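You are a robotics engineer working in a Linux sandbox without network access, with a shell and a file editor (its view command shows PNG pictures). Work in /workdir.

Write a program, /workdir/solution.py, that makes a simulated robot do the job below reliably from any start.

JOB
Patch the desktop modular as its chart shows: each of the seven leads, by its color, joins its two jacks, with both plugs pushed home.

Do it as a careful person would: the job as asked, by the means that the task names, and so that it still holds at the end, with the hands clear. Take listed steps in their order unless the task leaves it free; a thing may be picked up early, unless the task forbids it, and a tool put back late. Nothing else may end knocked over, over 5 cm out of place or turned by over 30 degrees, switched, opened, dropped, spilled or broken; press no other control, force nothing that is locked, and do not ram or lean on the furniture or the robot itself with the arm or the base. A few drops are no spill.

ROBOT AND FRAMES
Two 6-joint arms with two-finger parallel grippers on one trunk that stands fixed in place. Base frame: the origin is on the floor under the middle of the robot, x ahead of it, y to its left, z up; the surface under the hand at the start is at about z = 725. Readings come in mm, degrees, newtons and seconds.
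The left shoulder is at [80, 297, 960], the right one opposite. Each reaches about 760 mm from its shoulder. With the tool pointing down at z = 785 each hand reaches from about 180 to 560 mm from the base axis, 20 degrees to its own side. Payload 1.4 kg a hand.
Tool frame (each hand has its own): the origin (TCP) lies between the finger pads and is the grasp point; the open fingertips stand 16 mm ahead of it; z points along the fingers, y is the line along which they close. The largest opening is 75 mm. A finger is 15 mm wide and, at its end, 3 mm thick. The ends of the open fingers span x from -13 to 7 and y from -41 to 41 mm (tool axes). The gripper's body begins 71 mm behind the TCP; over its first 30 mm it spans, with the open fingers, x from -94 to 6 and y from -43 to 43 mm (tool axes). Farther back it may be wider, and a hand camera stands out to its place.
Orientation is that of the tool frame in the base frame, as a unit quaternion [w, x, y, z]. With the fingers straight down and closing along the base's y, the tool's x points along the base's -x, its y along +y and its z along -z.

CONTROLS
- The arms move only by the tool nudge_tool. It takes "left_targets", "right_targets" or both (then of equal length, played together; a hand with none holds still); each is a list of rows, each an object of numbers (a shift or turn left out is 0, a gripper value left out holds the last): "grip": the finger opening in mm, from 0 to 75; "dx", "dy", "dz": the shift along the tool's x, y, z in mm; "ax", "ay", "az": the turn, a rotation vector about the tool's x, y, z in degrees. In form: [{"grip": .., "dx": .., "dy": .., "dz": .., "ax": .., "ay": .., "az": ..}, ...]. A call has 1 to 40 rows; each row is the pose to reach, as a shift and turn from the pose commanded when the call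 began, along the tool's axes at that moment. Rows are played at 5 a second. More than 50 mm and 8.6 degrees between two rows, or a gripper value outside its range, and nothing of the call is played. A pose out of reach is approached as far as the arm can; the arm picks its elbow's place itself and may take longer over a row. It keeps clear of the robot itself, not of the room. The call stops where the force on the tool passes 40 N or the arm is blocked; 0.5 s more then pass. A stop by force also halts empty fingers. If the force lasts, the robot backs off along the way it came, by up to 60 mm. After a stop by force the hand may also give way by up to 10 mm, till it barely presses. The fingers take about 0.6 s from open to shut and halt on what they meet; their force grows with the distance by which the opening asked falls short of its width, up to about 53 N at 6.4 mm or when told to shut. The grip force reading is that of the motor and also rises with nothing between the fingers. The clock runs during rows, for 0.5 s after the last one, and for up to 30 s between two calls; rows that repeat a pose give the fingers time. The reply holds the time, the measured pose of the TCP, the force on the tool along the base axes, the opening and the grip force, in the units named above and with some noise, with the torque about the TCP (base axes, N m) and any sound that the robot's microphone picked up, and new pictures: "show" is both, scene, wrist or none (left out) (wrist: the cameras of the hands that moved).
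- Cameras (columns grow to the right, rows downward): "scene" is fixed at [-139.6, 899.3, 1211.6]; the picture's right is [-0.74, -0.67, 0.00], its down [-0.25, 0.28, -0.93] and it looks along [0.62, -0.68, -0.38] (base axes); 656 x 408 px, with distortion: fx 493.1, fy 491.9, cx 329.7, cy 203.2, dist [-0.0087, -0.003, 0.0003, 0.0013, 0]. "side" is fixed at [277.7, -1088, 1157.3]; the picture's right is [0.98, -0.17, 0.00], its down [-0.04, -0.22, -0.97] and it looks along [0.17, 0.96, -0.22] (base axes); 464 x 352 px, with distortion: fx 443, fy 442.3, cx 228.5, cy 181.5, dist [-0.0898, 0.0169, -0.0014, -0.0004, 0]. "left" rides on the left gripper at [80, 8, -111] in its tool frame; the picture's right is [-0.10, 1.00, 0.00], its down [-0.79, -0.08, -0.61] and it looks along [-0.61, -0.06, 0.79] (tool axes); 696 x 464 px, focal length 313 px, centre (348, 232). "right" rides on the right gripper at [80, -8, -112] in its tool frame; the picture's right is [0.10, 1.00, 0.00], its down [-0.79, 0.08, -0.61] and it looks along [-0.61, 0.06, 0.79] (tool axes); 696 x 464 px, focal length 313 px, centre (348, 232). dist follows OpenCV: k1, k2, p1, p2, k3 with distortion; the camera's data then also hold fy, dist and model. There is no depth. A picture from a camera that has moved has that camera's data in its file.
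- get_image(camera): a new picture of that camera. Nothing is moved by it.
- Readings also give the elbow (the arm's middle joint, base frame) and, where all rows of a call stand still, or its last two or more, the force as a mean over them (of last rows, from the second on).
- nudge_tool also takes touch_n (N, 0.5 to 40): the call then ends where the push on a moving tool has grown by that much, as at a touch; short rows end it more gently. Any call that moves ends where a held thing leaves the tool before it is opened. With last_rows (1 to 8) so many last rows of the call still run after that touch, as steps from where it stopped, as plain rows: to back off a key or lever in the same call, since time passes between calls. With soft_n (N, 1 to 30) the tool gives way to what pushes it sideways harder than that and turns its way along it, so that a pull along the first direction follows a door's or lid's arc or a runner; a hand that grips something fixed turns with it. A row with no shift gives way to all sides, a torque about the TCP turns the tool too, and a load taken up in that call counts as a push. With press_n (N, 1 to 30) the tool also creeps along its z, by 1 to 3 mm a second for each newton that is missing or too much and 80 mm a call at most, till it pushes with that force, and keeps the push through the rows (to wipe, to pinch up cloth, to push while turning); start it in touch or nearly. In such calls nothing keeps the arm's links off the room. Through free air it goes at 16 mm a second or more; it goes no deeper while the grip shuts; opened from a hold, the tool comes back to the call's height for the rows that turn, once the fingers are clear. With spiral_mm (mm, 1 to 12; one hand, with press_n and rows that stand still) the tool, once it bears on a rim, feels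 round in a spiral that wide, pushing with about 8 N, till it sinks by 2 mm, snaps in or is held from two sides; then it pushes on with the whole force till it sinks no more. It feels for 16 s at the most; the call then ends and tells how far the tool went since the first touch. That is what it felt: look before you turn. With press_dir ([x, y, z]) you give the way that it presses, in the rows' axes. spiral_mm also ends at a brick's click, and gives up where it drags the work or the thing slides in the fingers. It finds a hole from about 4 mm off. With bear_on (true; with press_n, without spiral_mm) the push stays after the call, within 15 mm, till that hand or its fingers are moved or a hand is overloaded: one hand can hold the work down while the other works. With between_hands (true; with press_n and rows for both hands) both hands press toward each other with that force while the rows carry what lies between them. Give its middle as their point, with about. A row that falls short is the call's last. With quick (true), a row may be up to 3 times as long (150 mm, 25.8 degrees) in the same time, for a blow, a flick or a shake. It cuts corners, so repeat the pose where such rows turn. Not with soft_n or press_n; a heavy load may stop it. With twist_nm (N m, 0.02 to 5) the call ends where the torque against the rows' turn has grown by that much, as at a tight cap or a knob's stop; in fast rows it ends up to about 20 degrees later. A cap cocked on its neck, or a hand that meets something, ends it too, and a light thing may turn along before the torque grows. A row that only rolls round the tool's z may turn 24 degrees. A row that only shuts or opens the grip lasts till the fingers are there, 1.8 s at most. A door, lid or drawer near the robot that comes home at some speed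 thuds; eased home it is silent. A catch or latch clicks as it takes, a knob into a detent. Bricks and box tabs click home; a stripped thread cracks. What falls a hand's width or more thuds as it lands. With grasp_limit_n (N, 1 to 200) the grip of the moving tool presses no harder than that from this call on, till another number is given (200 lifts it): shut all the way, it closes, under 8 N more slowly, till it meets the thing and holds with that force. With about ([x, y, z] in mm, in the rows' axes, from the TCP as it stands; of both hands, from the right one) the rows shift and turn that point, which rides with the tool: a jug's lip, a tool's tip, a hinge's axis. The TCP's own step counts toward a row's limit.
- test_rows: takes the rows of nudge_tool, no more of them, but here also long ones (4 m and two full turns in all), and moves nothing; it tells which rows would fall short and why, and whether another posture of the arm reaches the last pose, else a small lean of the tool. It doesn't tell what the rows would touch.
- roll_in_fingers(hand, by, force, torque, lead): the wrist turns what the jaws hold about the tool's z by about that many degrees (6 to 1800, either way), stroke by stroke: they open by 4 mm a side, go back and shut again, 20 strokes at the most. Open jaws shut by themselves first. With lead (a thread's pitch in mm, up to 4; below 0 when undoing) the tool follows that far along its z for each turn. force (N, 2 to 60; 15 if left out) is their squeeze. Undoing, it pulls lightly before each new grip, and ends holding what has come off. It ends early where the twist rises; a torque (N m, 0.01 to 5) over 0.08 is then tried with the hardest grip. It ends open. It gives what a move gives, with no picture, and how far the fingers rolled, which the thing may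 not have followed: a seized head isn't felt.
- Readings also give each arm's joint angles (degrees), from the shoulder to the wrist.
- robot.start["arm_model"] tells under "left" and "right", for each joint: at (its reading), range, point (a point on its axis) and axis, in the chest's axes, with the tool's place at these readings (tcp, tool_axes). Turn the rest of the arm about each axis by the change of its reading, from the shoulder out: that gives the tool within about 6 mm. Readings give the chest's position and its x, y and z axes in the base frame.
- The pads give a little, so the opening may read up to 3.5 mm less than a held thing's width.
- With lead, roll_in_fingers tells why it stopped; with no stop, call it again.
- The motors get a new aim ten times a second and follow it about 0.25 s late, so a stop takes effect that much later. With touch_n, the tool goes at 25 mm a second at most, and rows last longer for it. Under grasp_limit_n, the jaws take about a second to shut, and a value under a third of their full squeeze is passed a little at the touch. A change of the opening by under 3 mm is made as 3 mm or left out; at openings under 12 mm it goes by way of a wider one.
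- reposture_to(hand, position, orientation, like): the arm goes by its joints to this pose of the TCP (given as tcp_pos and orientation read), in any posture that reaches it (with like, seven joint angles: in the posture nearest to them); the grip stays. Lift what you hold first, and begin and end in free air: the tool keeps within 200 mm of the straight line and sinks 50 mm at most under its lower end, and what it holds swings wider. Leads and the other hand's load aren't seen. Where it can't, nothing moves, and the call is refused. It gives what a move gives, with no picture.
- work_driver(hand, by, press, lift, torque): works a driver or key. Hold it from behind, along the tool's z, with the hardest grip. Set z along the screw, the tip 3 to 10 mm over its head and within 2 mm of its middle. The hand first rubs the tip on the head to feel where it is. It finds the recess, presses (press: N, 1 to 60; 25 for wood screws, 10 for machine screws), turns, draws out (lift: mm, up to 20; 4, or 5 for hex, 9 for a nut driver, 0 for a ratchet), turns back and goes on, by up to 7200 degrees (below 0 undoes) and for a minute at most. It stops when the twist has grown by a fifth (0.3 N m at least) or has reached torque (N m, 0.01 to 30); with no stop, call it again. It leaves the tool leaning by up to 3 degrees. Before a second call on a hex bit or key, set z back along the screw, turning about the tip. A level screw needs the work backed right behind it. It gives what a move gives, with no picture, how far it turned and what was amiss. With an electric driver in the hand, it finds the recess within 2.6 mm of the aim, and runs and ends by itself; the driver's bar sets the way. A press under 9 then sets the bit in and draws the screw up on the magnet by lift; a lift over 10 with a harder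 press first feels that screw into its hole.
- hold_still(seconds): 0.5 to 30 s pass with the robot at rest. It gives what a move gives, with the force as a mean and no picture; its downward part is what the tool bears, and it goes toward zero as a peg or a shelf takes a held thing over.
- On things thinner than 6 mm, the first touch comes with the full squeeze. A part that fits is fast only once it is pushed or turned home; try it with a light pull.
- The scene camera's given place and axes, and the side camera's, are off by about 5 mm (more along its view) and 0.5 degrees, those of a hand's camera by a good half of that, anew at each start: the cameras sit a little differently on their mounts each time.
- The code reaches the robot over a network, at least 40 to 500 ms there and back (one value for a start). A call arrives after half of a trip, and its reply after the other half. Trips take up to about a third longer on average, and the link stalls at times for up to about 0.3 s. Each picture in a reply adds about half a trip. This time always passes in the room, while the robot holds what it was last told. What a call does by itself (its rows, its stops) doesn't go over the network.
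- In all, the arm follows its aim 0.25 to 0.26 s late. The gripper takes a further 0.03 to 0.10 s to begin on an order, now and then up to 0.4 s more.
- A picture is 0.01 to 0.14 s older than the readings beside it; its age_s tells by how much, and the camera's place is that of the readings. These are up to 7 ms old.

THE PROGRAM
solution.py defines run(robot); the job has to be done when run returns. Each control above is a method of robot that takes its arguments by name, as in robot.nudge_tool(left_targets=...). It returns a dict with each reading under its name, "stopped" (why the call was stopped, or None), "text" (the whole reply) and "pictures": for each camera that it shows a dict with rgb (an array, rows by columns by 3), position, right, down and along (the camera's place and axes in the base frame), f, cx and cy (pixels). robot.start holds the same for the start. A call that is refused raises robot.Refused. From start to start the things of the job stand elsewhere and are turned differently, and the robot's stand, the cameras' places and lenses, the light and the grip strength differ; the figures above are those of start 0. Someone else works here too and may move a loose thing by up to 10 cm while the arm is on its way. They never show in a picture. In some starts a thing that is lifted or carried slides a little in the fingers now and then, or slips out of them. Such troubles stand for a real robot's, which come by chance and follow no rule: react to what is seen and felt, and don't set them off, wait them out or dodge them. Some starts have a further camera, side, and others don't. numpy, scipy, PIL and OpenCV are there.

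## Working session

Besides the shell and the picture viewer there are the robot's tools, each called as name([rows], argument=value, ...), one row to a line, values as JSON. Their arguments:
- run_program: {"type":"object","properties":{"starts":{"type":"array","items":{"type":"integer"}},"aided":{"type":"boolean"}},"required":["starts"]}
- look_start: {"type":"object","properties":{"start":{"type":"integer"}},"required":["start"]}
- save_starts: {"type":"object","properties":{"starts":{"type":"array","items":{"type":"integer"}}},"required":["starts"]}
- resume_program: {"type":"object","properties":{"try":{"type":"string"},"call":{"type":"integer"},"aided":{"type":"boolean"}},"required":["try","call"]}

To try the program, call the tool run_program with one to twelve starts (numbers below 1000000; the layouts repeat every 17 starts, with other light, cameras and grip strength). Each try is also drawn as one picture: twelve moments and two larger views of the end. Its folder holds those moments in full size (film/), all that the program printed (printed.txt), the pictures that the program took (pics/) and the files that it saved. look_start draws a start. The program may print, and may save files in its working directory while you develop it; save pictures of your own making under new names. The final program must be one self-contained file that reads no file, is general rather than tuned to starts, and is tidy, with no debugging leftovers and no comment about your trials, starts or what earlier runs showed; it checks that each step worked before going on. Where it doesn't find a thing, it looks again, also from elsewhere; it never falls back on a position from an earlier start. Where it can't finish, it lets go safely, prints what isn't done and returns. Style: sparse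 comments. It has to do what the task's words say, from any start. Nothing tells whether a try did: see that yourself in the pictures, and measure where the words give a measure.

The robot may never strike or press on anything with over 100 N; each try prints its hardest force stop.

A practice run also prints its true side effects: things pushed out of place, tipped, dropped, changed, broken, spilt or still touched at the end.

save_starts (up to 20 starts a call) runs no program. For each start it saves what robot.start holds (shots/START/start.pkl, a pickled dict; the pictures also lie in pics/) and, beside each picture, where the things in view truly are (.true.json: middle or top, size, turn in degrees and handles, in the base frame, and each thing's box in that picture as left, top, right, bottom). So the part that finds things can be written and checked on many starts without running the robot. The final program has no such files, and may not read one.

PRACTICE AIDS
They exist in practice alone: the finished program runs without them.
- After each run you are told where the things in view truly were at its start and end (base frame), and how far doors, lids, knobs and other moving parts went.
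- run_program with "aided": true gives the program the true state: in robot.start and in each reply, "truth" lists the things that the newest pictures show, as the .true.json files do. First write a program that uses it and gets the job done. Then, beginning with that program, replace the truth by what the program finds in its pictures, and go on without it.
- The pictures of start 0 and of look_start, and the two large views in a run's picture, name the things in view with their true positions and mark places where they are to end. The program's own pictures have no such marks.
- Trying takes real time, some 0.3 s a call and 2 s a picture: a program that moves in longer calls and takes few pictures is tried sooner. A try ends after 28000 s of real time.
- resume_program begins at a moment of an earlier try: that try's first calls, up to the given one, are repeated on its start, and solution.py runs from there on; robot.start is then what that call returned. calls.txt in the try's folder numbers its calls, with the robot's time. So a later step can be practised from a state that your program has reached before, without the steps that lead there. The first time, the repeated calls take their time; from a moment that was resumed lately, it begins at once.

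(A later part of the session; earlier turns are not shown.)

run_program(starts=[204,205,206,207,208,209,210,211])

```text
start 204: the program ran to its end; ended at 1326 s after 847 calls; force stops 0; side effects: none; picture: runs/021_start204/film.png
truly, at the start (base frame, mm): red synth lead middle [333.0, 568.0, 740.0]; red synth plug middle [457.0, 582.0, 744.0], turned -92.0 degrees; red synth plug middle [456.0, 545.0, 744.0], turned -92.0 degrees; orange synth lead middle [326.0, 346.0, 740.0]; orange synth plug middle [450.0, 360.0, 744.0], turned -92.0 degrees; orange synth plug middle [449.0, 324.0, 744.0], turned -92.0 degrees; yellow synth lead middle [338.0, -194.0, 740.0]; yellow synth plug middle [462.0, -176.0, 744.0], turned -90.0 degrees; yellow synth plug middle [462.0, -213.0, 744.0], turned -90.0 degrees; green synth lead middle [328.0, 420.0, 740.0]; green synth plug middle [452.0, 434.0, 744.0], turned -92.0 degrees; green synth plug middle [451.0, 397.0, 744.0], turned -92.0 degrees; blue synth lead middle [330.0, 493.0, 740.0]; blue synth plug middle [455.0, 508.0, 744.0], turned -92.0 degrees; blue synth plug middle [453.0, 471.0, 744.0], turned -92.0 degrees; purple synth lead middle [338.0, -46.0, 740.0]
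truly, at the end (base frame, mm): red synth lead middle [435.0, 326.0, 761.0]; red synth plug middle [546.0, 277.0, 759.0], turned -85.0 degrees; red synth plug middle [537.0, 391.0, 801.0], turned -84.0 degrees; orange synth lead middle [444.0, 244.0, 741.0]; orange synth plug middle [538.0, 373.0, 759.0], turned -84.0 degrees; orange synth plug middle [560.0, 134.0, 759.0], turned -85.0 degrees; yellow synth lead middle [441.0, 248.0, 773.0]; yellow synth plug middle [556.0, 182.0, 759.0], turned -85.0 degrees; yellow synth plug middle [541.0, 343.0, 801.0], turned -85.0 degrees; green synth lead middle [429.0, 258.0, 755.0]; green synth plug middle [545.0, 295.0, 801.0], turned -85.0 degrees; green synth plug middle [552.0, 229.0, 759.0], turned -85.0 degrees; blue synth lead middle [461.0, 165.0, 754.0]; blue synth plug middle [565.0, 86.0, 759.0], turned -85.0 degrees; blue synth plug middle [550.0, 247.0, 801.0], turned -84.0 degrees; purple synth lead middle [445.0, 90.0, 756.0]
14 14 {}

start 205: the program ran to its end; ended at 1420 s after 815 calls; force stops 0; side effects: none; picture: runs/021_start205/film.png
truly, at the start (base frame, mm): red synth lead middle [269.0, 583.0, 740.0]; red synth plug middle [393.0, 602.0, 744.0], turned -90.0 degrees; red synth plug middle [393.0, 565.0, 744.0], turned -90.0 degrees; orange synth lead middle [268.0, 361.0, 740.0]; orange synth plug middle [392.0, 380.0, 744.0], turned -90.0 degrees; orange synth plug middle [392.0, 343.0, 744.0], turned -90.0 degrees; yellow synth lead middle [288.0, -194.0, 740.0]; yellow synth plug middle [412.0, -176.0, 744.0], turned -90.0 degrees; yellow synth plug middle [412.0, -212.0, 744.0], turned -90.0 degrees; green synth lead middle [268.0, 435.0, 740.0]; green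 synth plug middle [392.0, 454.0, 744.0], turned -90.0 degrees; green synth plug middle [392.0, 417.0, 744.0], turned -90.0 degrees; blue synth lead middle [269.0, 509.0, 740.0]; blue synth plug middle [393.0, 528.0, 744.0], turned -90.0 degrees; blue synth plug middle [393.0, 491.0, 744.0], turned -90.0 degrees; purple synth lead middle [288.0, -46.0, 740.0]
truly, at the end (base frame, mm): red synth lead middle [416.0, 359.0, 761.0]; red synth plug middle [513.0, 280.0, 759.0], turned -99.0 degrees; red synth plug middle [529.0, 393.0, 801.0], turned -98.0 degrees; orange synth lead middle [405.0, 272.0, 742.0]; orange synth plug middle [527.0, 375.0, 759.0], turned -98.0 degrees; orange synth plug middle [492.0, 138.0, 759.0], turned -99.0 degrees; yellow synth lead middle [408.0, 279.0, 772.0]; yellow synth plug middle [499.0, 185.0, 759.0], turned -98.0 degrees; yellow synth plug middle [523.0, 345.0, 801.0], turned -98.0 degrees; green synth lead middle [392.0, 286.0, 755.0]; green synth plug middle [516.0, 298.0, 801.0], turned -98.0 degrees; green synth plug middle [506.0, 233.0, 759.0], turned -98.0 degrees; blue synth lead middle [403.0, 192.0, 753.0]; blue synth plug middle [485.0, 90.0, 759.0], turned -99.0 degrees; blue synth plug middle [507.0, 251.0, 801.0], turned -98.0 degrees; purple synth lead middle [370.0, 123.0, 756.0]
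14 14 {}

start 206: the program ran to its end; ended at 1525 s after 781 calls; force stops 0; side effects: none; picture: runs/021_start206/film.png
truly, at the start (base frame, mm): red synth lead middle [328.0, 579.0, 740.0]; red synth plug middle [452.0, 592.0, 744.0], turned -93.0 degrees; red synth plug middle [450.0, 555.0, 744.0], turned -93.0 degrees; orange synth lead middle [317.0, 357.0, 740.0]; orange synth plug middle [442.0, 370.0, 744.0], turned -93.0 degrees; orange synth plug middle [440.0, 333.0, 744.0], turned -93.0 degrees; yellow synth lead middle [325.0, -188.0, 740.0]; yellow synth plug middle [448.0, -164.0, 744.0], turned -87.0 degrees; yellow synth plug middle [449.0, -201.0, 744.0], turned -87.0 degrees; green synth lead middle [320.0, 431.0, 740.0]; green synth plug middle [445.0, 444.0, 744.0], turned -93.0 degrees; green synth plug middle [443.0, 407.0, 744.0], turned -93.0 degrees; blue synth lead middle [324.0, 505.0, 740.0]; blue synth plug middle [449.0, 518.0, 744.0], turned -93.0 degrees; blue synth plug middle [447.0, 481.0, 744.0], turned -93.0 degrees; purple synth lead middle [318.0, -41.0, 740.0]
truly, at the end (base frame, mm): red synth lead middle [423.0, 270.0, 755.0]; red synth plug middle [533.0, 220.0, 759.0], turned -84.0 degrees; red synth plug middle [522.0, 334.0, 801.0], turned -83.0 degrees; orange synth lead middle [453.0, 188.0, 745.0]; orange synth plug middle [550.0, 77.0, 759.0], turned -84.0 degrees; orange synth plug middle [524.0, 316.0, 759.0], turned -83.0 degrees; yellow synth lead middle [430.0, 191.0, 770.0]; yellow synth plug middle [545.0, 125.0, 759.0], turned -84.0 degrees; yellow synth plug middle [528.0, 286.0, 801.0], turned -84.0 degrees; green synth lead middle [417.0, 200.0, 755.0]; green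 synth plug middle [533.0, 238.0, 801.0], turned -84.0 degrees; green synth plug middle [540.0, 173.0, 759.0], turned -84.0 degrees; blue synth lead middle [452.0, 108.0, 752.0]; blue synth plug middle [556.0, 30.0, 759.0], turned -84.0 degrees; blue synth plug middle [537.0, 190.0, 801.0], turned -83.0 degrees; purple synth lead middle [436.0, 35.0, 758.0]
14 14 {}

start 207: the program ran to its end; ended at 1196 s after 766 calls; force stops 0; side effects: none; picture: runs/021_start207/film.png
truly, at the start (base frame, mm): red synth lead middle [270.0, 649.0, 740.0]; red synth plug middle [393.0, 673.0, 744.0], turned -87.0 degrees; red synth plug middle [395.0, 636.0, 744.0], turned -87.0 degrees; orange synth lead middle [281.0, 427.0, 740.0]; orange synth plug middle [404.0, 452.0, 744.0], turned -87.0 degrees; orange synth plug middle [406.0, 415.0, 744.0], turned -87.0 degrees; yellow synth lead middle [281.0, -85.0, 740.0]; yellow synth plug middle [405.0, -62.0, 744.0], turned -88.0 degrees; yellow synth plug middle [406.0, -99.0, 744.0], turned -88.0 degrees; green synth lead middle [277.0, 501.0, 740.0]; green synth plug middle [400.0, 525.0, 744.0], turned -87.0 degrees; green synth plug middle [402.0, 489.0, 744.0], turned -87.0 degrees; blue synth lead middle [274.0, 575.0, 740.0]; blue synth plug middle [397.0, 600.0, 744.0], turned -87.0 degrees; blue synth plug middle [398.0, 563.0, 744.0], turned -87.0 degrees; purple synth lead middle [276.0, 63.0, 740.0]
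truly, at the end (base frame, mm): red synth lead middle [379.0, 408.0, 761.0]; red synth plug middle [488.0, 353.0, 759.0], turned -88.0 degrees; red synth plug middle [484.0, 467.0, 801.0], turned -88.0 degrees; orange synth lead middle [383.0, 326.0, 741.0]; orange synth plug middle [485.0, 449.0, 759.0], turned -88.0 degrees; orange synth plug middle [492.0, 210.0, 759.0], turned -89.0 degrees; yellow synth lead middle [381.0, 332.0, 772.0]; yellow synth plug middle [490.0, 257.0, 759.0], turned -88.0 degrees; yellow synth plug middle [485.0, 419.0, 801.0], turned -88.0 degrees; green synth lead middle [368.0, 341.0, 755.0]; green synth plug middle [487.0, 371.0, 801.0], turned -88.0 degrees; green synth plug middle [489.0, 305.0, 759.0], turned -88.0 degrees; blue synth lead middle [395.0, 247.0, 753.0]; blue synth plug middle [493.0, 162.0, 759.0], turned -89.0 degrees; blue synth plug middle [488.0, 323.0, 801.0], turned -88.0 degrees; purple synth lead middle [374.0, 173.0, 756.0]
14 14 {}

start 208: the program ran to its end; ended at 1278 s after 788 calls; force stops 0; side effects: none; picture: runs/021_start208/film.png
truly, at the start (base frame, mm): red synth lead middle [281.0, 563.0, 740.0]; red synth plug middle [405.0, 577.0, 744.0], turned -92.0 degrees; red synth plug middle [404.0, 540.0, 744.0], turned -92.0 degrees; orange synth lead middle [272.0, 341.0, 740.0]; orange synth plug middle [396.0, 355.0, 744.0], turned -92.0 degrees; orange synth plug middle [395.0, 318.0, 744.0], turned -92.0 degrees; yellow synth lead middle [281.0, -196.0, 740.0]; yellow synth plug middle [406.0, -179.0, 744.0], turned -91.0 degrees; yellow synth plug middle [405.0, -216.0, 744.0], turned -91.0 degrees; green synth lead middle [274.0, 415.0, 740.0];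 green synth plug middle [399.0, 429.0, 744.0], turned -92.0 degrees; green synth plug middle [398.0, 392.0, 744.0], turned -92.0 degrees; blue synth lead middle [278.0, 489.0, 740.0]; blue synth plug middle [402.0, 503.0, 744.0], turned -92.0 degrees; blue synth plug middle [401.0, 466.0, 744.0], turned -92.0 degrees; purple synth lead middle [284.0, -48.0, 740.0]
truly, at the end (base frame, mm): red synth lead middle [415.0, 335.0, 761.0]; red synth plug middle [519.0, 266.0, 759.0], turned -93.0 degrees; red synth plug middle [525.0, 379.0, 801.0], turned -93.0 degrees; orange synth lead middle [413.0, 247.0, 742.0]; orange synth plug middle [524.0, 361.0, 759.0], turned -93.0 degrees; orange synth plug middle [512.0, 122.0, 759.0], turned -93.0 degrees; yellow synth lead middle [412.0, 254.0, 771.0]; yellow synth plug middle [514.0, 170.0, 759.0], turned -93.0 degrees; yellow synth plug middle [522.0, 332.0, 801.0], turned -93.0 degrees; green synth lead middle [398.0, 263.0, 755.0]; green synth plug middle [520.0, 284.0, 801.0], turned -93.0 degrees; green synth plug middle [516.0, 218.0, 759.0], turned -93.0 degrees; blue synth lead middle [418.0, 167.0, 753.0]; blue synth plug middle [510.0, 74.0, 759.0], turned -93.0 degrees; blue synth plug middle [517.0, 236.0, 801.0], turned -93.0 degrees; purple synth lead middle [392.0, 95.0, 756.0]
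14 14 {'yellow': 1}

start 209: the program ran to its end; ended at 1263 s after 783 calls; force stops 0; side effects: none; picture: runs/021_start209/film.png
truly, at the start (base frame, mm): red synth lead middle [266.0, 531.0, 740.0]; red synth plug middle [389.0, 552.0, 744.0], turned -88.0 degrees; red synth plug middle [390.0, 515.0, 744.0], turned -89.0 degrees; orange synth lead middle [271.0, 309.0, 740.0]; orange synth plug middle [395.0, 330.0, 744.0], turned -88.0 degrees; orange synth plug middle [396.0, 293.0, 744.0], turned -89.0 degrees; yellow synth lead middle [275.0, -246.0, 740.0]; yellow synth plug middle [399.0, -229.0, 744.0], turned -91.0 degrees; yellow synth plug middle [399.0, -266.0, 744.0], turned -91.0 degrees; green synth lead middle [269.0, 382.0, 740.0]; green synth plug middle [393.0, 404.0, 744.0], turned -88.0 degrees; green synth plug middle [394.0, 367.0, 744.0], turned -89.0 degrees; blue synth lead middle [268.0, 456.0, 740.0]; blue synth plug middle [391.0, 478.0, 744.0], turned -88.0 degrees; blue synth plug middle [392.0, 441.0, 744.0], turned -89.0 degrees; purple synth lead middle [277.0, -98.0, 740.0]
truly, at the end (base frame, mm): red synth lead middle [379.0, 232.0, 755.0]; red synth plug middle [488.0, 178.0, 759.0], turned -87.0 degrees; red synth plug middle [481.0, 291.0, 801.0], turned -87.0 degrees; orange synth lead middle [403.0, 149.0, 747.0]; orange synth plug middle [496.0, 34.0, 759.0], turned -87.0 degrees; orange synth plug middle [482.0, 273.0, 759.0], turned -86.0 degrees; yellow synth lead middle [384.0, 155.0, 768.0]; yellow synth plug middle [493.0, 82.0, 759.0], turned -86.0 degrees; yellow synth plug middle [483.0, 243.0, 801.0], turned -87.0 degrees; green synth lead middle [375.0, 163.0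, 756.0]; green synth plug middle [490.0, 130.0, 759.0], turned -87.0 degrees; green synth plug middle [486.0, 195.0, 801.0], turned -87.0 degrees; blue synth lead middle [398.0, 70.0, 752.0]; blue synth plug middle [498.0, -14.0, 759.0], turned -87.0 degrees; blue synth plug middle [488.0, 147.0, 801.0], turned -86.0 degrees; purple synth lead middle [379.0, -6.0, 756.0]
14 14 {}

start 210: the program ran to its end; ended at 1279 s after 826 calls; force stops 0; side effects: none; picture: runs/021_start210/film.png
truly, at the start (base frame, mm): red synth lead middle [329.0, 609.0, 740.0]; red synth plug middle [454.0, 622.0, 744.0], turned -92.0 degrees; red synth plug middle [452.0, 585.0, 744.0], turned -93.0 degrees; orange synth lead middle [319.0, 387.0, 740.0]; orange synth plug middle [444.0, 400.0, 744.0], turned -92.0 degrees; orange synth plug middle [442.0, 363.0, 744.0], turned -93.0 degrees; yellow synth lead middle [322.0, -142.0, 740.0]; yellow synth plug middle [447.0, -128.0, 744.0], turned -92.0 degrees; yellow synth plug middle [445.0, -165.0, 744.0], turned -92.0 degrees; green synth lead middle [322.0, 461.0, 740.0]; green synth plug middle [447.0, 474.0, 744.0], turned -92.0 degrees; green synth plug middle [446.0, 437.0, 744.0], turned -93.0 degrees; blue synth lead middle [326.0, 535.0, 740.0]; blue synth plug middle [450.0, 548.0, 744.0], turned -92.0 degrees; blue synth plug middle [449.0, 511.0, 744.0], turned -93.0 degrees; purple synth lead middle [328.0, 6.0, 740.0]
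truly, at the end (base frame, mm): red synth lead middle [426.0, 364.0, 761.0]; red synth plug middle [538.0, 313.0, 759.0], turned -86.0 degrees; red synth plug middle [529.0, 427.0, 801.0], turned -85.0 degrees; orange synth lead middle [434.0, 281.0, 741.0]; orange synth plug middle [530.0, 409.0, 759.0], turned -85.0 degrees; orange synth plug middle [548.0, 170.0, 759.0], turned -86.0 degrees; yellow synth lead middle [431.0, 285.0, 772.0]; yellow synth plug middle [544.0, 217.0, 759.0], turned -85.0 degrees; yellow synth plug middle [533.0, 379.0, 801.0], turned -85.0 degrees; green synth lead middle [419.0, 296.0, 755.0]; green synth plug middle [536.0, 331.0, 801.0], turned -85.0 degrees; green synth plug middle [542.0, 265.0, 759.0], turned -85.0 degrees; blue synth lead middle [451.0, 203.0, 754.0]; blue synth plug middle [553.0, 122.0, 759.0], turned -86.0 degrees; blue synth plug middle [540.0, 283.0, 801.0], turned -85.0 degrees; purple synth lead middle [434.0, 128.0, 756.0]
14 14 {}

start 211: the program ran to its end; ended at 1206 s after 809 calls; force stops 0; side effects: none; picture: runs/021_start211/film.png
truly, at the start (base frame, mm): red synth lead middle [274.0, 465.0, 740.0]; red synth plug middle [398.0, 481.0, 744.0], turned -91.0 degrees; red synth plug middle [397.0, 444.0, 744.0], turned -91.0 degrees; orange synth lead middle [270.0, 243.0, 740.0]; orange synth plug middle [394.0, 259.0, 744.0], turned -91.0 degrees; orange synth plug middle [394.0, 223.0, 744.0], turned -91.0 degrees; yellow synth lead middle [288.0, -294.0, 740.0]; yellow synth plug middle [412.0, -276.0, 744.0], turned -90.0 degrees; yellow synth plug middle [412.0, -313.0, 744.0], turned -90.0 degrees; green synth lead middle [271.0, 317.0, 740.0];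 green synth plug middle [396.0, 333.0, 744.0], turned -91.0 degrees; green synth plug middle [395.0, 296.0, 744.0], turned -91.0 degrees; blue synth lead middle [273.0, 391.0, 740.0]; blue synth plug middle [397.0, 408.0, 744.0], turned -91.0 degrees; blue synth plug middle [396.0, 370.0, 744.0], turned -91.0 degrees; purple synth lead middle [288.0, -146.0, 740.0]
truly, at the end (base frame, mm): red synth lead middle [377.0, 217.0, 761.0]; red synth plug middle [484.0, 157.0, 759.0], turned -90.0 degrees; red synth plug middle [484.0, 271.0, 801.0], turned -90.0 degrees; orange synth lead middle [379.0, 133.0, 741.0]; orange synth plug middle [484.0, 253.0, 759.0], turned -90.0 degrees; orange synth plug middle [484.0, 13.0, 759.0], turned -91.0 degrees; yellow synth lead middle [379.0, 141.0, 770.0]; yellow synth plug middle [484.0, 61.0, 759.0], turned -90.0 degrees; yellow synth plug middle [484.0, 223.0, 801.0], turned -90.0 degrees; green synth lead middle [364.0, 148.0, 755.0]; green synth plug middle [483.0, 175.0, 801.0], turned -90.0 degrees; green synth plug middle [484.0, 109.0, 759.0], turned -90.0 degrees; blue synth lead middle [388.0, 54.0, 753.0]; blue synth plug middle [483.0, -35.0, 759.0], turned -91.0 degrees; blue synth plug middle [484.0, 127.0, 801.0], turned -90.0 degrees; purple synth lead middle [365.0, -20.0, 756.0]
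14 14 {}
```

```bash
cd /workdir; cp -r src src_021; python3 sm.py 021 | cut -c1-260
```

```text
== 021_start204
1102 yellow j13 l (-129,-359,-35 1°) r-12: RELAY h106 w12.5
REVIEW {11: [1.6], 14: [1.5, 1.6]} of 14
14 plain
== 021_start205
1106 white j17 r (-42,-346,-39 -59°): h95 w12.6 in p NOPANEL c17 g12.4 R S10 g0.5
REVIEW {3: [1.4, 2.4], 5: [1.0, 1.6]} of 14
13 plain
== 021_start206
REVIEW {3: [1.2, 1.7], 11: [2.0]} of 14
14 plain
== 021_start207
REVIEW {5: [1.6, 2.2]} of 14
14 plain
== 021_start208
1074 yellow j13 l (-97,-366,-38 2°) r-12: !! the yellow plug is not where it was seen
REVIEW {12: [1.4, 1.6]} of 14
14 plain
== 021_start209
REVIEW {2: [1.6, 1.6], 3: [1.8, 2.2], 12: [1.7, 1.8], 15: [1.6]} of 14
14 plain
== 021_start210
REVIEW {13: [2.2, 2.4], 14: [1.8, 1.8]} of 14
14 plain
== 021_start211
986 yellow j13 r (-75,-351,-36 2°) r-12: h103 w12.2 x x x in p c15 g13.7 R S12 g0.9
REVIEW {0: [1.6], 2: [1.6, 1.6], 6: [1.5, 2.0]} of 14
13 plain
```

View /workdir/runs/021_start208/film.png

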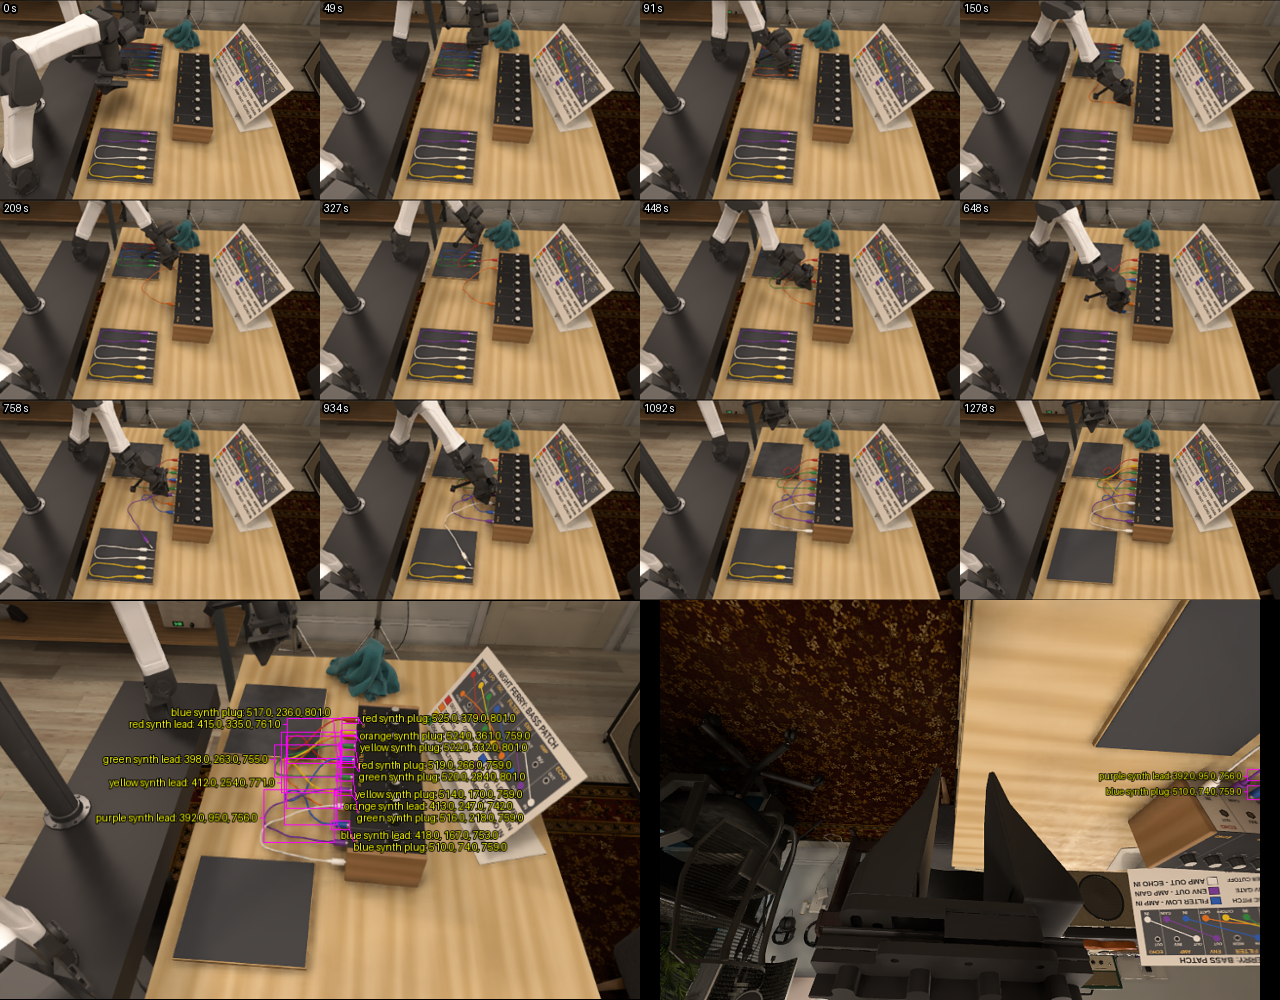

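```bash
cd /workdir && sed -n '/PATCH 1074/,/hover/p' runs/021_start208/log.txt | cut -c1-170; sed -n '/PATCH 986/,/CAUGHT/p' runs/021_start211/log.txt | grep -v -E "creep|cand|home" | cut -c1-170
```

```text
PATCH 1074 yellow 13 left [ -96.94 -365.58  -38.49] 2 [18, 20, -57, -57] roll -12
   cand 103 yellow [-128.74 -400.64  -30.32] 179 b0.9 c0.0 p0.1 f0.0 r0.4 t0.6 -0.92 True
   cand 103 yellow [ -93.65 -401.4   -32.79] -4 b1.0 c0.0 p0.5 f0.2 r0.8 t0.0 0.75 True
   cand 103 yellow [-101.52 -364.92  -32.3 ] -1 b0.8 c0.3 p0.4 f0.2 r0.2 t0.3 0.63 True
   cand 103 yellow [-101.19 -364.73  -32.98] 0 b1.0 c0.0 p0.2 f0.1 r0.2 t0.6 0.51 True
TROUBLE the yellow plug is not where it was seen
   cand 104 yellow [ -94.51 -401.99  -37.68] 1 b1.0 c1.0 p0.8 f1.0 r0.7 t0.9 1.0 True
   cand 104 yellow [-123.95 -403.28  -38.8 ] -179 b1.0 c0.0 p0.4 f0.0 r0.9 t0.4 -1.0 True
   cand 104 yellow [ -96.11 -365.37  -37.79] 1 b1.0 c1.0 p0.9 f1.0 r0.7 t0.9 1.0 True
   cand 104 yellow [-127.48 -366.52  -36.83] -179 b1.0 c0.0 p0.6 f0.0 r0.9 t0.9 -1.0 True
PATCH 1095 yellow 13 left [ -96.11 -365.37  -37.79] 1 [18, 20, -57, -57] roll -12
   cand 105 yellow [-127.17 -400.5   -30.3 ] 179 b1.0 c0.0 p0.1 f0.0 r0.4 t0.4 -1.0 True
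   cand 105 yellow [ -92.02 -400.15  -30.99] -1 b1.0 c0.7 p0.6 f0.2 r0.9 t0.2 1.0 True
   cand 105 yellow [ -92.69 -363.47  -31.07] 1 b1.0 c0.7 p0.6 f0.4 r0.9 t0.6 1.0 True
   cand 105 yellow [-122.12 -364.49  -30.42] -179 b1.0 c0.0 p0.0 f0.0 r0.7 t0.4 -1.0 True
   cand 105 yellow [ -95.25 -364.06  -33.3 ] 0 b1.0 c0.0 p0.0 f0.1 r0.6 t0.3 0.61 True
   cand 105 yellow [-134.62 -365.08  -30.7 ] -179 b0.7 c0.0 p0.2 f0.0 r0.4 t0.4 -0.78 True
 hover 105 yellow [ -92.69 -363.47  -31.07] yaw 1.2 pitch -3.1 moved [3.45 1.85 6.72] ease 21.12245732401225
PATCH 986 yellow 13 right [ -74.96 -350.82  -35.61] 2 [-57, -59, 20, 20] roll -12
 hover 103 yellow [ -74.38 -348.33  -37.09] yaw 1.5 pitch -0.7 moved [ 0.52  2.5  -1.48] ease 24.519963450045577
  above [-1.36  0.34 -6.48] [-1.1  0.7 -3.8]
  down [-0.89  0.55 -0.94] [-2.6  1.5  2.9]
  closed 12.2 [-1.57  0.44 -1.58] [-2.4  0.   2. ]
  fit [ 0.2  0.6 -1.4] 19.3
  held 104 12.2 pred [ 1.68  0.   12.39] [-37.51   0.    43.45] seen [ 2.04  0.   13.87] [-37.05   0.    45.05]
  local True [-0.72  0.14  1.65]
  fit [ 0.1  0.2 -1.3] 19.5
  held 105 12.2 pred [ 1.68  0.   12.39] [-37.51   0.    43.45] seen [ 2.34  0.   13.53] [-36.78   0.    44.66]
  local True [-0.37  0.3   1.87]
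  NEAR [-8.36  0.98 -1.14] [-9.01  1.1  -0.24]
  TOUCH [-2.76 -1.68  0.29]
   press 3 [-1.45 -1.98 -0.08] [-5.7 -3.7  0.3]
   press 4 [ 4.47 -2.61 -8.49] [3.1 7.7 1.2]
  ENTER False [ 4.47 -2.61 -8.49]
  fit [-4.3  1.3 -1.7] 20.3
  held 106 12.5 pred [ 1.68  0.   12.39] [-37.51   0.    43.45] seen [ 1.91  0.   14.81] [-39.5    0.    42.83]
  local True [-0.58 -0.06  1.69]
  NEAR [-7.35 -0.08 -0.09] [-6.12  1.02  4.12]
  TOUCH [-1.22 -0.4  -0.42]
   press 3 [ 1.25 -1.19 -0.65] [-1.8 -0.2 -0.3]
   press 4 [ 6.46 -2.49 -7.06] [2.6 7.6 1.6]
  ENTER False [ 6.46 -2.49 -7.06]
  fit [-5.1  0.9 -1. ] 17.3
  held 107 12.5 pred [ 1.68  0.   12.39] [-37.51   0.    43.45] seen [ 1.86  0.   14.06] [-39.9    0.    41.54]
  local True [-0.32  0.15  1.47]
  NEAR [-8.73 -0.79  0.24] [-9.13 -0.42  2.52]
  TOUCH [-1.84  0.04 -2.08]
   press 3 [-0.21 -1.43 -2.05] [-1.9  0.3  1.1]
   press 4 [ 5.83 -2.59 -8.51] [3.7 8.2 1.1]
  ENTER False [ 5.83 -2.59 -8.51]
  fit [-7.6  2.2 -1.3] 19.3
  held 108 12.5 pred [ 1.68  0.   12.39] [-37.51   0.    43.45] seen [ 1.09  0.   15.23] [-41.83   0.    40.86]
  local True [-0.15 -0.02  1.45]
  NEAR [-8.89  0.    0.14] [-7.58  0.63  2.38]
  TOUCH [-1.42 -0.67 -1.09]
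   press 3 [ 5.79 -1.47  0.5 ] [-1.5  0.7  0.9]
  ENTER True [ 5.79 -1.47  0.5 ]
  HOME False 13 8 [15.99 -0.55 -1.48] [1.9 3.3 1.4]
  fit [-8.7  1.2 -0.8] 20.5
  held 109 12.5 pred [ 1.68  0.   12.39] [-37.51   0.    43.45] seen [ 1.6   0.   14.36] [-41.83   0.    39.15]
  local True [-0.08 -0.09  1.84]
  CAUGHT [15.99 -0.55 -1.48] [15.09 -0.14  0.3 ] [0.55 1.1 ]
```

run_program(starts=[212,213,214,215,216,217,218,219,220])

```text
start 212: the program ran to its end; ended at 1204 s after 802 calls; force stops 0; side effects: none; picture: runs/022_start212/film.png
truly, at the start (base frame, mm): red synth lead middle [337.0, 667.0, 740.0]; red synth plug middle [461.0, 680.0, 744.0], turned -93.0 degrees; red synth plug middle [459.0, 643.0, 744.0], turned -93.0 degrees; orange synth lead middle [325.0, 446.0, 740.0]; orange synth plug middle [450.0, 458.0, 744.0], turned -93.0 degrees; orange synth plug middle [448.0, 421.0, 744.0], turned -93.0 degrees; yellow synth lead middle [336.0, -81.0, 740.0]; yellow synth plug middle [459.0, -60.0, 744.0], turned -89.0 degrees; yellow synth plug middle [460.0, -97.0, 744.0], turned -89.0 degrees; green synth lead middle [329.0, 520.0, 740.0]; green synth plug middle [454.0, 532.0, 744.0], turned -93.0 degrees; green synth plug middle [452.0, 495.0, 744.0], turned -93.0 degrees; blue synth lead middle [333.0, 593.0, 740.0]; blue synth plug middle [458.0, 606.0, 744.0], turned -93.0 degrees; blue synth plug middle [456.0, 569.0, 744.0], turned -93.0 degrees; purple synth lead middle [333.0, 67.0, 740.0]
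truly, at the end (base frame, mm): red synth lead middle [430.0, 385.0, 756.0]; red synth plug middle [535.0, 320.0, 759.0], turned -91.0 degrees; red synth plug middle [537.0, 434.0, 801.0], turned -91.0 degrees; orange synth lead middle [448.0, 300.0, 747.0]; orange synth plug middle [532.0, 176.0, 759.0], turned -92.0 degrees; orange synth plug middle [536.0, 416.0, 759.0], turned -91.0 degrees; yellow synth lead middle [424.0, 300.0, 770.0]; yellow synth plug middle [533.0, 224.0, 759.0], turned -91.0 degrees; yellow synth plug middle [535.0, 386.0, 801.0], turned -91.0 degrees; green synth lead middle [416.0, 320.0, 759.0]; green synth plug middle [535.0, 338.0, 801.0], turned -91.0 degrees; green synth plug middle [534.0, 272.0, 759.0], turned -91.0 degrees; blue synth lead middle [437.0, 218.0, 753.0]; blue synth plug middle [531.0, 128.0, 759.0], turned -91.0 degrees; blue synth plug middle [533.0, 290.0, 801.0], turned -91.0 degrees; purple synth lead middle [413.0, 145.0, 755.0]
14 14 {}

start 213: the program ran to its end; ended at 3957 s after 2385 calls; force stops 10, the hardest at 42 N; side effects: none; picture: runs/022_start213/film.png
truly, at the start (base frame, mm): red synth lead middle [285.0, 529.0, 740.0]; red synth plug middle [408.0, 550.0, 744.0], turned -89.0 degrees; red synth plug middle [409.0, 513.0, 744.0], turned -89.0 degrees; orange synth lead middle [288.0, 307.0, 740.0]; orange synth plug middle [412.0, 328.0, 744.0], turned -89.0 degrees; orange synth plug middle [413.0, 291.0, 744.0], turned -89.0 degrees; yellow synth lead middle [279.0, -253.0, 740.0]; yellow synth plug middle [403.0, -232.0, 744.0], turned -89.0 degrees; yellow synth plug middle [404.0, -269.0, 744.0], turned -89.0 degrees; green synth lead middle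 [287.0, 381.0, 740.0]; green synth plug middle [411.0, 402.0, 744.0], turned -89.0 degrees; green synth plug middle [411.0, 365.0, 744.0], turned -89.0 degrees; blue synth lead middle [286.0, 455.0, 740.0]; blue synth plug middle [409.0, 476.0, 744.0], turned -89.0 degrees; blue synth plug middle [410.0, 439.0, 744.0], turned -89.0 degrees; purple synth lead middle [276.0, -105.0, 740.0]
truly, at the end (base frame, mm): red synth lead middle [391.0, 250.0, 768.0]; red synth plug middle [513.0, 251.0, 815.0], turned -86.0 degrees; red synth plug middle [509.0, 264.0, 732.0], turned 112.0 degrees; orange synth lead middle [432.0, 123.0, 767.0]; orange synth plug middle [514.0, -7.0, 773.0], turned -89.0 degrees; orange synth plug middle [509.0, 233.0, 773.0], turned -87.0 degrees; yellow synth lead middle [444.0, 73.0, 795.0]; yellow synth plug middle [513.0, 41.0, 773.0], turned -89.0 degrees; yellow synth plug middle [513.0, 203.0, 815.0], turned -88.0 degrees; green synth lead middle [404.0, 153.0, 766.0]; green synth plug middle [515.0, 155.0, 815.0], turned -89.0 degrees; green synth plug middle [512.0, 89.0, 773.0], turned -89.0 degrees; blue synth lead middle [286.0, 446.0, 740.0]; blue synth plug middle [406.0, 454.0, 744.0], turned -86.0 degrees; blue synth plug middle [411.0, 439.0, 744.0], turned -88.0 degrees; purple synth lead middle [400.0, -45.0, 768.0]
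not done: no red plug is home in jack 1 of the upper row
not done: no red plug is home in jack 3 of the lower row
not done: no blue plug is home in jack 4 of the upper row
not done: no blue plug is home in jack 7 of the lower row
11 10 {'red': 8, 'purple': 3, 'yellow': 4, 'blue': 8}

start 214: the program ran to its end; ended at 1266 s after 876 calls; force stops 0; side effects: none; picture: runs/022_start214/film.png
truly, at the start (base frame, mm): red synth lead middle [270.0, 611.0, 740.0]; red synth plug middle [393.0, 634.0, 744.0], turned -88.0 degrees; red synth plug middle [394.0, 597.0, 744.0], turned -88.0 degrees; orange synth lead middle [277.0, 389.0, 740.0]; orange synth plug middle [400.0, 412.0, 744.0], turned -88.0 degrees; orange synth plug middle [401.0, 375.0, 744.0], turned -88.0 degrees; yellow synth lead middle [280.0, -133.0, 740.0]; yellow synth plug middle [404.0, -115.0, 744.0], turned -90.0 degrees; yellow synth plug middle [403.0, -152.0, 744.0], turned -90.0 degrees; green synth lead middle [274.0, 463.0, 740.0]; green synth plug middle [398.0, 486.0, 744.0], turned -88.0 degrees; green synth plug middle [399.0, 449.0, 744.0], turned -88.0 degrees; blue synth lead middle [272.0, 537.0, 740.0]; blue synth plug middle [395.0, 560.0, 744.0], turned -88.0 degrees; blue synth plug middle [396.0, 523.0, 744.0], turned -88.0 degrees; purple synth lead middle [281.0, 15.0, 740.0]
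truly, at the end (base frame, mm): red synth lead middle [379.0, 332.0, 757.0]; red synth plug middle [483.0, 266.0, 759.0], turned -92.0 degrees; red synth plug middle [486.0, 380.0, 801.0], turned -92.0 degrees; orange synth lead middle [397.0, 246.0, 746.0]; orange synth plug middle [478.0, 122.0, 759.0], turned -92.0 degrees; orange synth plug middle [486.0, 362.0, 759.0], turned -91.0 degrees; yellow synth lead middle [376.0, 252.0, 769.0]; yellow synth plug middle [480.0, 170.0, 759.0], turned -92.0 degrees; yellow synth plug middle [485.0, 332.0, 801.0], turned -92.0 degrees; green synth lead middle [363.0, 262.0, 755.0]; green synth plug middle [483.0, 284.0, 801.0], turned -92.0 degrees; green synth plug middle [481.0, 218.0, 759.0], turned -92.0 degrees; blue synth lead middle [384.0, 166.0, 753.0]; blue synth plug middle [477.0, 74.0, 759.0], turned -92.0 degrees; blue synth plug middle [482.0, 236.0, 801.0], turned -92.0 degrees; purple synth lead middle [359.0, 94.0, 756.0]
14 14 {'purple': 1}

start 215: the program ran to its end; ended at 1292 s after 842 calls; force stops 0; side effects: none; picture: runs/022_start215/film.png
truly, at the start (base frame, mm): red synth lead middle [282.0, 520.0, 740.0]; red synth plug middle [406.0, 538.0, 744.0], turned -90.0 degrees; red synth plug middle [406.0, 501.0, 744.0], turned -90.0 degrees; orange synth lead middle [281.0, 298.0, 740.0]; orange synth plug middle [405.0, 315.0, 744.0], turned -90.0 degrees; orange synth plug middle [405.0, 279.0, 744.0], turned -90.0 degrees; yellow synth lead middle [274.0, -243.0, 740.0]; yellow synth plug middle [398.0, -226.0, 744.0], turned -91.0 degrees; yellow synth plug middle [398.0, -263.0, 744.0], turned -91.0 degrees; green synth lead middle [281.0, 372.0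, 740.0]; green synth plug middle [405.0, 389.0, 744.0], turned -90.0 degrees; green synth plug middle [405.0, 353.0, 744.0], turned -90.0 degrees; blue synth lead middle [282.0, 446.0, 740.0]; blue synth plug middle [406.0, 464.0, 744.0], turned -90.0 degrees; blue synth plug middle [406.0, 427.0, 744.0], turned -90.0 degrees; purple synth lead middle [276.0, -95.0, 740.0]
truly, at the end (base frame, mm): red synth lead middle [393.0, 275.0, 761.0]; red synth plug middle [504.0, 223.0, 759.0], turned -86.0 degrees; red synth plug middle [496.0, 336.0, 801.0], turned -86.0 degrees; orange synth lead middle [401.0, 191.0, 741.0]; orange synth plug middle [498.0, 318.0, 759.0], turned -86.0 degrees; orange synth plug middle [515.0, 79.0, 759.0], turned -86.0 degrees; yellow synth lead middle [399.0, 198.0, 772.0]; yellow synth plug middle [511.0, 127.0, 759.0], turned -86.0 degrees; yellow synth plug middle [500.0, 289.0, 801.0], turned -86.0 degrees; green synth lead middle [385.0, 207.0, 755.0]; green synth plug middle [503.0, 241.0, 801.0], turned -86.0 degrees; green synth plug middle [508.0, 175.0, 759.0], turned -86.0 degrees; blue synth lead middle [416.0, 113.0, 754.0]; blue synth plug middle [518.0, 31.0, 759.0], turned -86.0 degrees; blue synth plug middle [507.0, 193.0, 801.0], turned -86.0 degrees; purple synth lead middle [399.0, 38.0, 756.0]
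14 14 {}

start 216: the program ran to its end; ended at 1185 s after 781 calls; force stops 0; side effects: none; picture: runs/022_start216/film.png
truly, at the start (base frame, mm): red synth lead middle [285.0, 570.0, 740.0]; red synth plug middle [409.0, 588.0, 744.0], turned -90.0 degrees; red synth plug middle [409.0, 551.0, 744.0], turned -90.0 degrees; orange synth lead middle [284.0, 348.0, 740.0]; orange synth plug middle [408.0, 366.0, 744.0], turned -90.0 degrees; orange synth plug middle [408.0, 329.0, 744.0], turned -90.0 degrees; yellow synth lead middle [276.0, -205.0, 740.0]; yellow synth plug middle [399.0, -182.0, 744.0], turned -88.0 degrees; yellow synth plug middle [400.0, -219.0, 744.0], turned -88.0 degrees; green synth lead middle [285.0, 422.0, 740.0]; green synth plug middle [409.0, 440.0, 744.0], turned -90.0 degrees; green synth plug middle [408.0, 403.0, 744.0], turned -90.0 degrees; blue synth lead middle [285.0, 496.0, 740.0]; blue synth plug middle [409.0, 514.0, 744.0], turned -90.0 degrees; blue synth plug middle [409.0, 477.0, 744.0], turned -90.0 degrees; purple synth lead middle [271.0, -57.0, 740.0]
truly, at the end (base frame, mm): red synth lead middle [369.0, 313.0, 760.0]; red synth plug middle [477.0, 257.0, 759.0], turned -89.0 degrees; red synth plug middle [474.0, 371.0, 801.0], turned -88.0 degrees; orange synth lead middle [373.0, 231.0, 741.0]; orange synth plug middle [475.0, 353.0, 759.0], turned -88.0 degrees; orange synth plug middle [482.0, 113.0, 759.0], turned -89.0 degrees; yellow synth lead middle [371.0, 236.0, 772.0]; yellow synth plug middle [480.0, 161.0, 759.0], turned -88.0 degrees; yellow synth plug middle [476.0, 323.0, 801.0], turned -88.0 degrees; green synth lead middle [358.0, 246.0, 755.0];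 green synth plug middle [477.0, 275.0, 801.0], turned -88.0 degrees; green synth plug middle [479.0, 209.0, 759.0], turned -88.0 degrees; blue synth lead middle [385.0, 151.0, 753.0]; blue synth plug middle [483.0, 65.0, 759.0], turned -89.0 degrees; blue synth plug middle [478.0, 227.0, 801.0], turned -88.0 degrees; purple synth lead middle [364.0, 77.0, 756.0]
14 14 {}

start 217: the program ran to its end; ended at 1223 s after 776 calls; force stops 0; side effects: none; picture: runs/022_start217/film.png
truly, at the start (base frame, mm): red synth lead middle [288.0, 571.0, 740.0]; red synth plug middle [412.0, 589.0, 744.0], turned -90.0 degrees; red synth plug middle [412.0, 552.0, 744.0], turned -90.0 degrees; orange synth lead middle [288.0, 349.0, 740.0]; orange synth plug middle [412.0, 367.0, 744.0], turned -90.0 degrees; orange synth plug middle [412.0, 330.0, 744.0], turned -90.0 degrees; yellow synth lead middle [280.0, -192.0, 740.0]; yellow synth plug middle [404.0, -170.0, 744.0], turned -88.0 degrees; yellow synth plug middle [405.0, -206.0, 744.0], turned -88.0 degrees; green synth lead middle [288.0, 423.0, 740.0]; green synth plug middle [412.0, 441.0, 744.0], turned -90.0 degrees; green synth plug middle [412.0, 404.0, 744.0], turned -90.0 degrees; blue synth lead middle [288.0, 497.0, 740.0]; blue synth plug middle [412.0, 515.0, 744.0], turned -90.0 degrees; blue synth plug middle [412.0, 478.0, 744.0], turned -90.0 degrees; purple synth lead middle [275.0, -44.0, 740.0]
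truly, at the end (base frame, mm): red synth lead middle [368.0, 288.0, 756.0]; red synth plug middle [478.0, 237.0, 759.0], turned -85.0 degrees; red synth plug middle [468.0, 350.0, 801.0], turned -84.0 degrees; orange synth lead middle [376.0, 203.0, 740.0]; orange synth plug middle [470.0, 332.0, 759.0], turned -84.0 degrees; orange synth plug middle [492.0, 94.0, 759.0], turned -85.0 degrees; yellow synth lead middle [373.0, 210.0, 771.0]; yellow synth plug middle [487.0, 141.0, 759.0], turned -85.0 degrees; yellow synth plug middle [472.0, 303.0, 801.0], turned -85.0 degrees; green synth lead middle [360.0, 218.0, 755.0]; green synth plug middle [477.0, 255.0, 801.0], turned -85.0 degrees; green synth plug middle [483.0, 189.0, 759.0], turned -85.0 degrees; blue synth lead middle [394.0, 125.0, 753.0]; blue synth plug middle [496.0, 46.0, 759.0], turned -85.0 degrees; blue synth plug middle [481.0, 207.0, 801.0], turned -84.0 degrees; purple synth lead middle [376.0, 51.0, 756.0]
14 14 {}

start 218: the program ran to its end; ended at 1287 s after 826 calls; force stops 0; side effects: none; picture: runs/022_start218/film.png
truly, at the start (base frame, mm): red synth lead middle [285.0, 570.0, 740.0]; red synth plug middle [410.0, 581.0, 744.0], turned -94.0 degrees; red synth plug middle [407.0, 544.0, 744.0], turned -94.0 degrees; orange synth lead middle [271.0, 348.0, 740.0]; orange synth plug middle [396.0, 359.0, 744.0], turned -94.0 degrees; orange synth plug middle [393.0, 322.0, 744.0], turned -94.0 degrees; yellow synth lead middle [283.0, -183.0, 740.0]; yellow synth plug middle [407.0, -167.0, 744.0], turned -91.0 degrees; yellow synth plug middle [406.0, -204.0, 744.0], turned -91.0 degrees; green synth lead middle [275.0, 422.0, 740.0]; green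 synth plug middle [400.0, 433.0, 744.0], turned -94.0 degrees; green synth plug middle [398.0, 396.0, 744.0], turned -94.0 degrees; blue synth lead middle [280.0, 496.0, 740.0]; blue synth plug middle [405.0, 507.0, 744.0], turned -94.0 degrees; blue synth plug middle [403.0, 470.0, 744.0], turned -94.0 degrees; purple synth lead middle [286.0, -35.0, 740.0]
truly, at the end (base frame, mm): red synth lead middle [380.0, 288.0, 757.0]; red synth plug middle [486.0, 225.0, 759.0], turned -90.0 degrees; red synth plug middle [486.0, 339.0, 801.0], turned -90.0 degrees; orange synth lead middle [401.0, 202.0, 745.0]; orange synth plug middle [485.0, 81.0, 759.0], turned -91.0 degrees; orange synth plug middle [486.0, 321.0, 759.0], turned -90.0 degrees; yellow synth lead middle [381.0, 210.0, 767.0]; yellow synth plug middle [486.0, 129.0, 759.0], turned -90.0 degrees; yellow synth plug middle [486.0, 291.0, 801.0], turned -90.0 degrees; green synth lead middle [366.0, 217.0, 755.0]; green synth plug middle [486.0, 243.0, 801.0], turned -90.0 degrees; green synth plug middle [486.0, 177.0, 759.0], turned -90.0 degrees; blue synth lead middle [392.0, 123.0, 752.0]; blue synth plug middle [485.0, 33.0, 759.0], turned -91.0 degrees; blue synth plug middle [486.0, 195.0, 801.0], turned -90.0 degrees; purple synth lead middle [367.0, 48.0, 756.0]
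14 14 {}

start 219: the program ran to its end; ended at 1479 s after 804 calls; force stops 0; side effects: none; picture: runs/022_start219/film.png
truly, at the start (base frame, mm): red synth lead middle [338.0, 571.0, 740.0]; red synth plug middle [462.0, 589.0, 744.0], turned -90.0 degrees; red synth plug middle [462.0, 552.0, 744.0], turned -90.0 degrees; orange synth lead middle [338.0, 349.0, 740.0]; orange synth plug middle [462.0, 367.0, 744.0], turned -90.0 degrees; orange synth plug middle [462.0, 331.0, 744.0], turned -90.0 degrees; yellow synth lead middle [338.0, -194.0, 740.0]; yellow synth plug middle [462.0, -176.0, 744.0], turned -90.0 degrees; yellow synth plug middle [462.0, -212.0, 744.0], turned -90.0 degrees; green synth lead middle [338.0, 423.0, 740.0]; green synth plug middle [462.0, 441.0, 744.0], turned -90.0 degrees; green synth plug middle [462.0, 405.0, 744.0], turned -90.0 degrees; blue synth lead middle [338.0, 497.0, 740.0]; blue synth plug middle [462.0, 516.0, 744.0], turned -90.0 degrees; blue synth plug middle [462.0, 478.0, 744.0], turned -90.0 degrees; purple synth lead middle [338.0, -46.0, 740.0]
truly, at the end (base frame, mm): red synth lead middle [421.0, 287.0, 756.0]; red synth plug middle [526.0, 222.0, 759.0], turned -91.0 degrees; red synth plug middle [528.0, 336.0, 801.0], turned -91.0 degrees; orange synth lead middle [441.0, 200.0, 746.0]; orange synth plug middle [524.0, 78.0, 759.0], turned -91.0 degrees; orange synth plug middle [527.0, 318.0, 759.0], turned -91.0 degrees; yellow synth lead middle [418.0, 207.0, 770.0]; yellow synth plug middle [524.0, 126.0, 759.0], turned -91.0 degrees; yellow synth plug middle [527.0, 288.0, 801.0], turned -91.0 degrees; green synth lead middle [406.0, 217.0, 755.0]; green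 synth plug middle [526.0, 240.0, 801.0], turned -91.0 degrees; green synth plug middle [525.0, 174.0, 759.0], turned -91.0 degrees; blue synth lead middle [430.0, 121.0, 752.0]; blue synth plug middle [522.0, 30.0, 759.0], turned -91.0 degrees; blue synth plug middle [525.0, 192.0, 801.0], turned -91.0 degrees; purple synth lead middle [404.0, 47.0, 756.0]
14 14 {}

start 220: the program ran to its end; ended at 1193 s after 785 calls; force stops 0; side effects: none; picture: runs/022_start220/film.png
truly, at the start (base frame, mm): red synth lead middle [281.0, 467.0, 740.0]; red synth plug middle [404.0, 488.0, 744.0], turned -89.0 degrees; red synth plug middle [405.0, 451.0, 744.0], turned -89.0 degrees; orange synth lead middle [285.0, 245.0, 740.0]; orange synth plug middle [408.0, 266.0, 744.0], turned -89.0 degrees; orange synth plug middle [409.0, 229.0, 744.0], turned -89.0 degrees; yellow synth lead middle [268.0, -294.0, 740.0]; yellow synth plug middle [392.0, -273.0, 744.0], turned -89.0 degrees; yellow synth plug middle [393.0, -310.0, 744.0], turned -89.0 degrees; green synth lead middle [283.0, 319.0, 740.0]; green synth plug middle [407.0, 340.0, 744.0], turned -89.0 degrees; green synth plug middle [408.0, 303.0, 744.0], turned -89.0 degrees; blue synth lead middle [282.0, 393.0, 740.0]; blue synth plug middle [406.0, 414.0, 744.0], turned -89.0 degrees; blue synth plug middle [406.0, 377.0, 744.0], turned -89.0 degrees; purple synth lead middle [266.0, -146.0, 740.0]
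truly, at the end (base frame, mm): red synth lead middle [408.0, 216.0, 761.0]; red synth plug middle [509.0, 143.0, 759.0], turned -95.0 degrees; red synth plug middle [518.0, 256.0, 801.0], turned -95.0 degrees; orange synth lead middle [402.0, 127.0, 741.0]; orange synth plug middle [517.0, 238.0, 759.0], turned -95.0 degrees; orange synth plug middle [497.0, -1.0, 759.0], turned -95.0 degrees; yellow synth lead middle [402.0, 135.0, 769.0]; yellow synth plug middle [501.0, 47.0, 759.0], turned -95.0 degrees; yellow synth plug middle [514.0, 209.0, 801.0], turned -95.0 degrees; green synth lead middle [389.0, 145.0, 755.0]; green synth plug middle [510.0, 161.0, 801.0], turned -95.0 degrees; green synth plug middle [505.0, 95.0, 759.0], turned -95.0 degrees; blue synth lead middle [406.0, 47.0, 753.0]; blue synth plug middle [493.0, -49.0, 759.0], turned -95.0 degrees; blue synth plug middle [506.0, 113.0, 801.0], turned -95.0 degrees; purple synth lead middle [376.0, -24.0, 756.0]
14 14 {}
```

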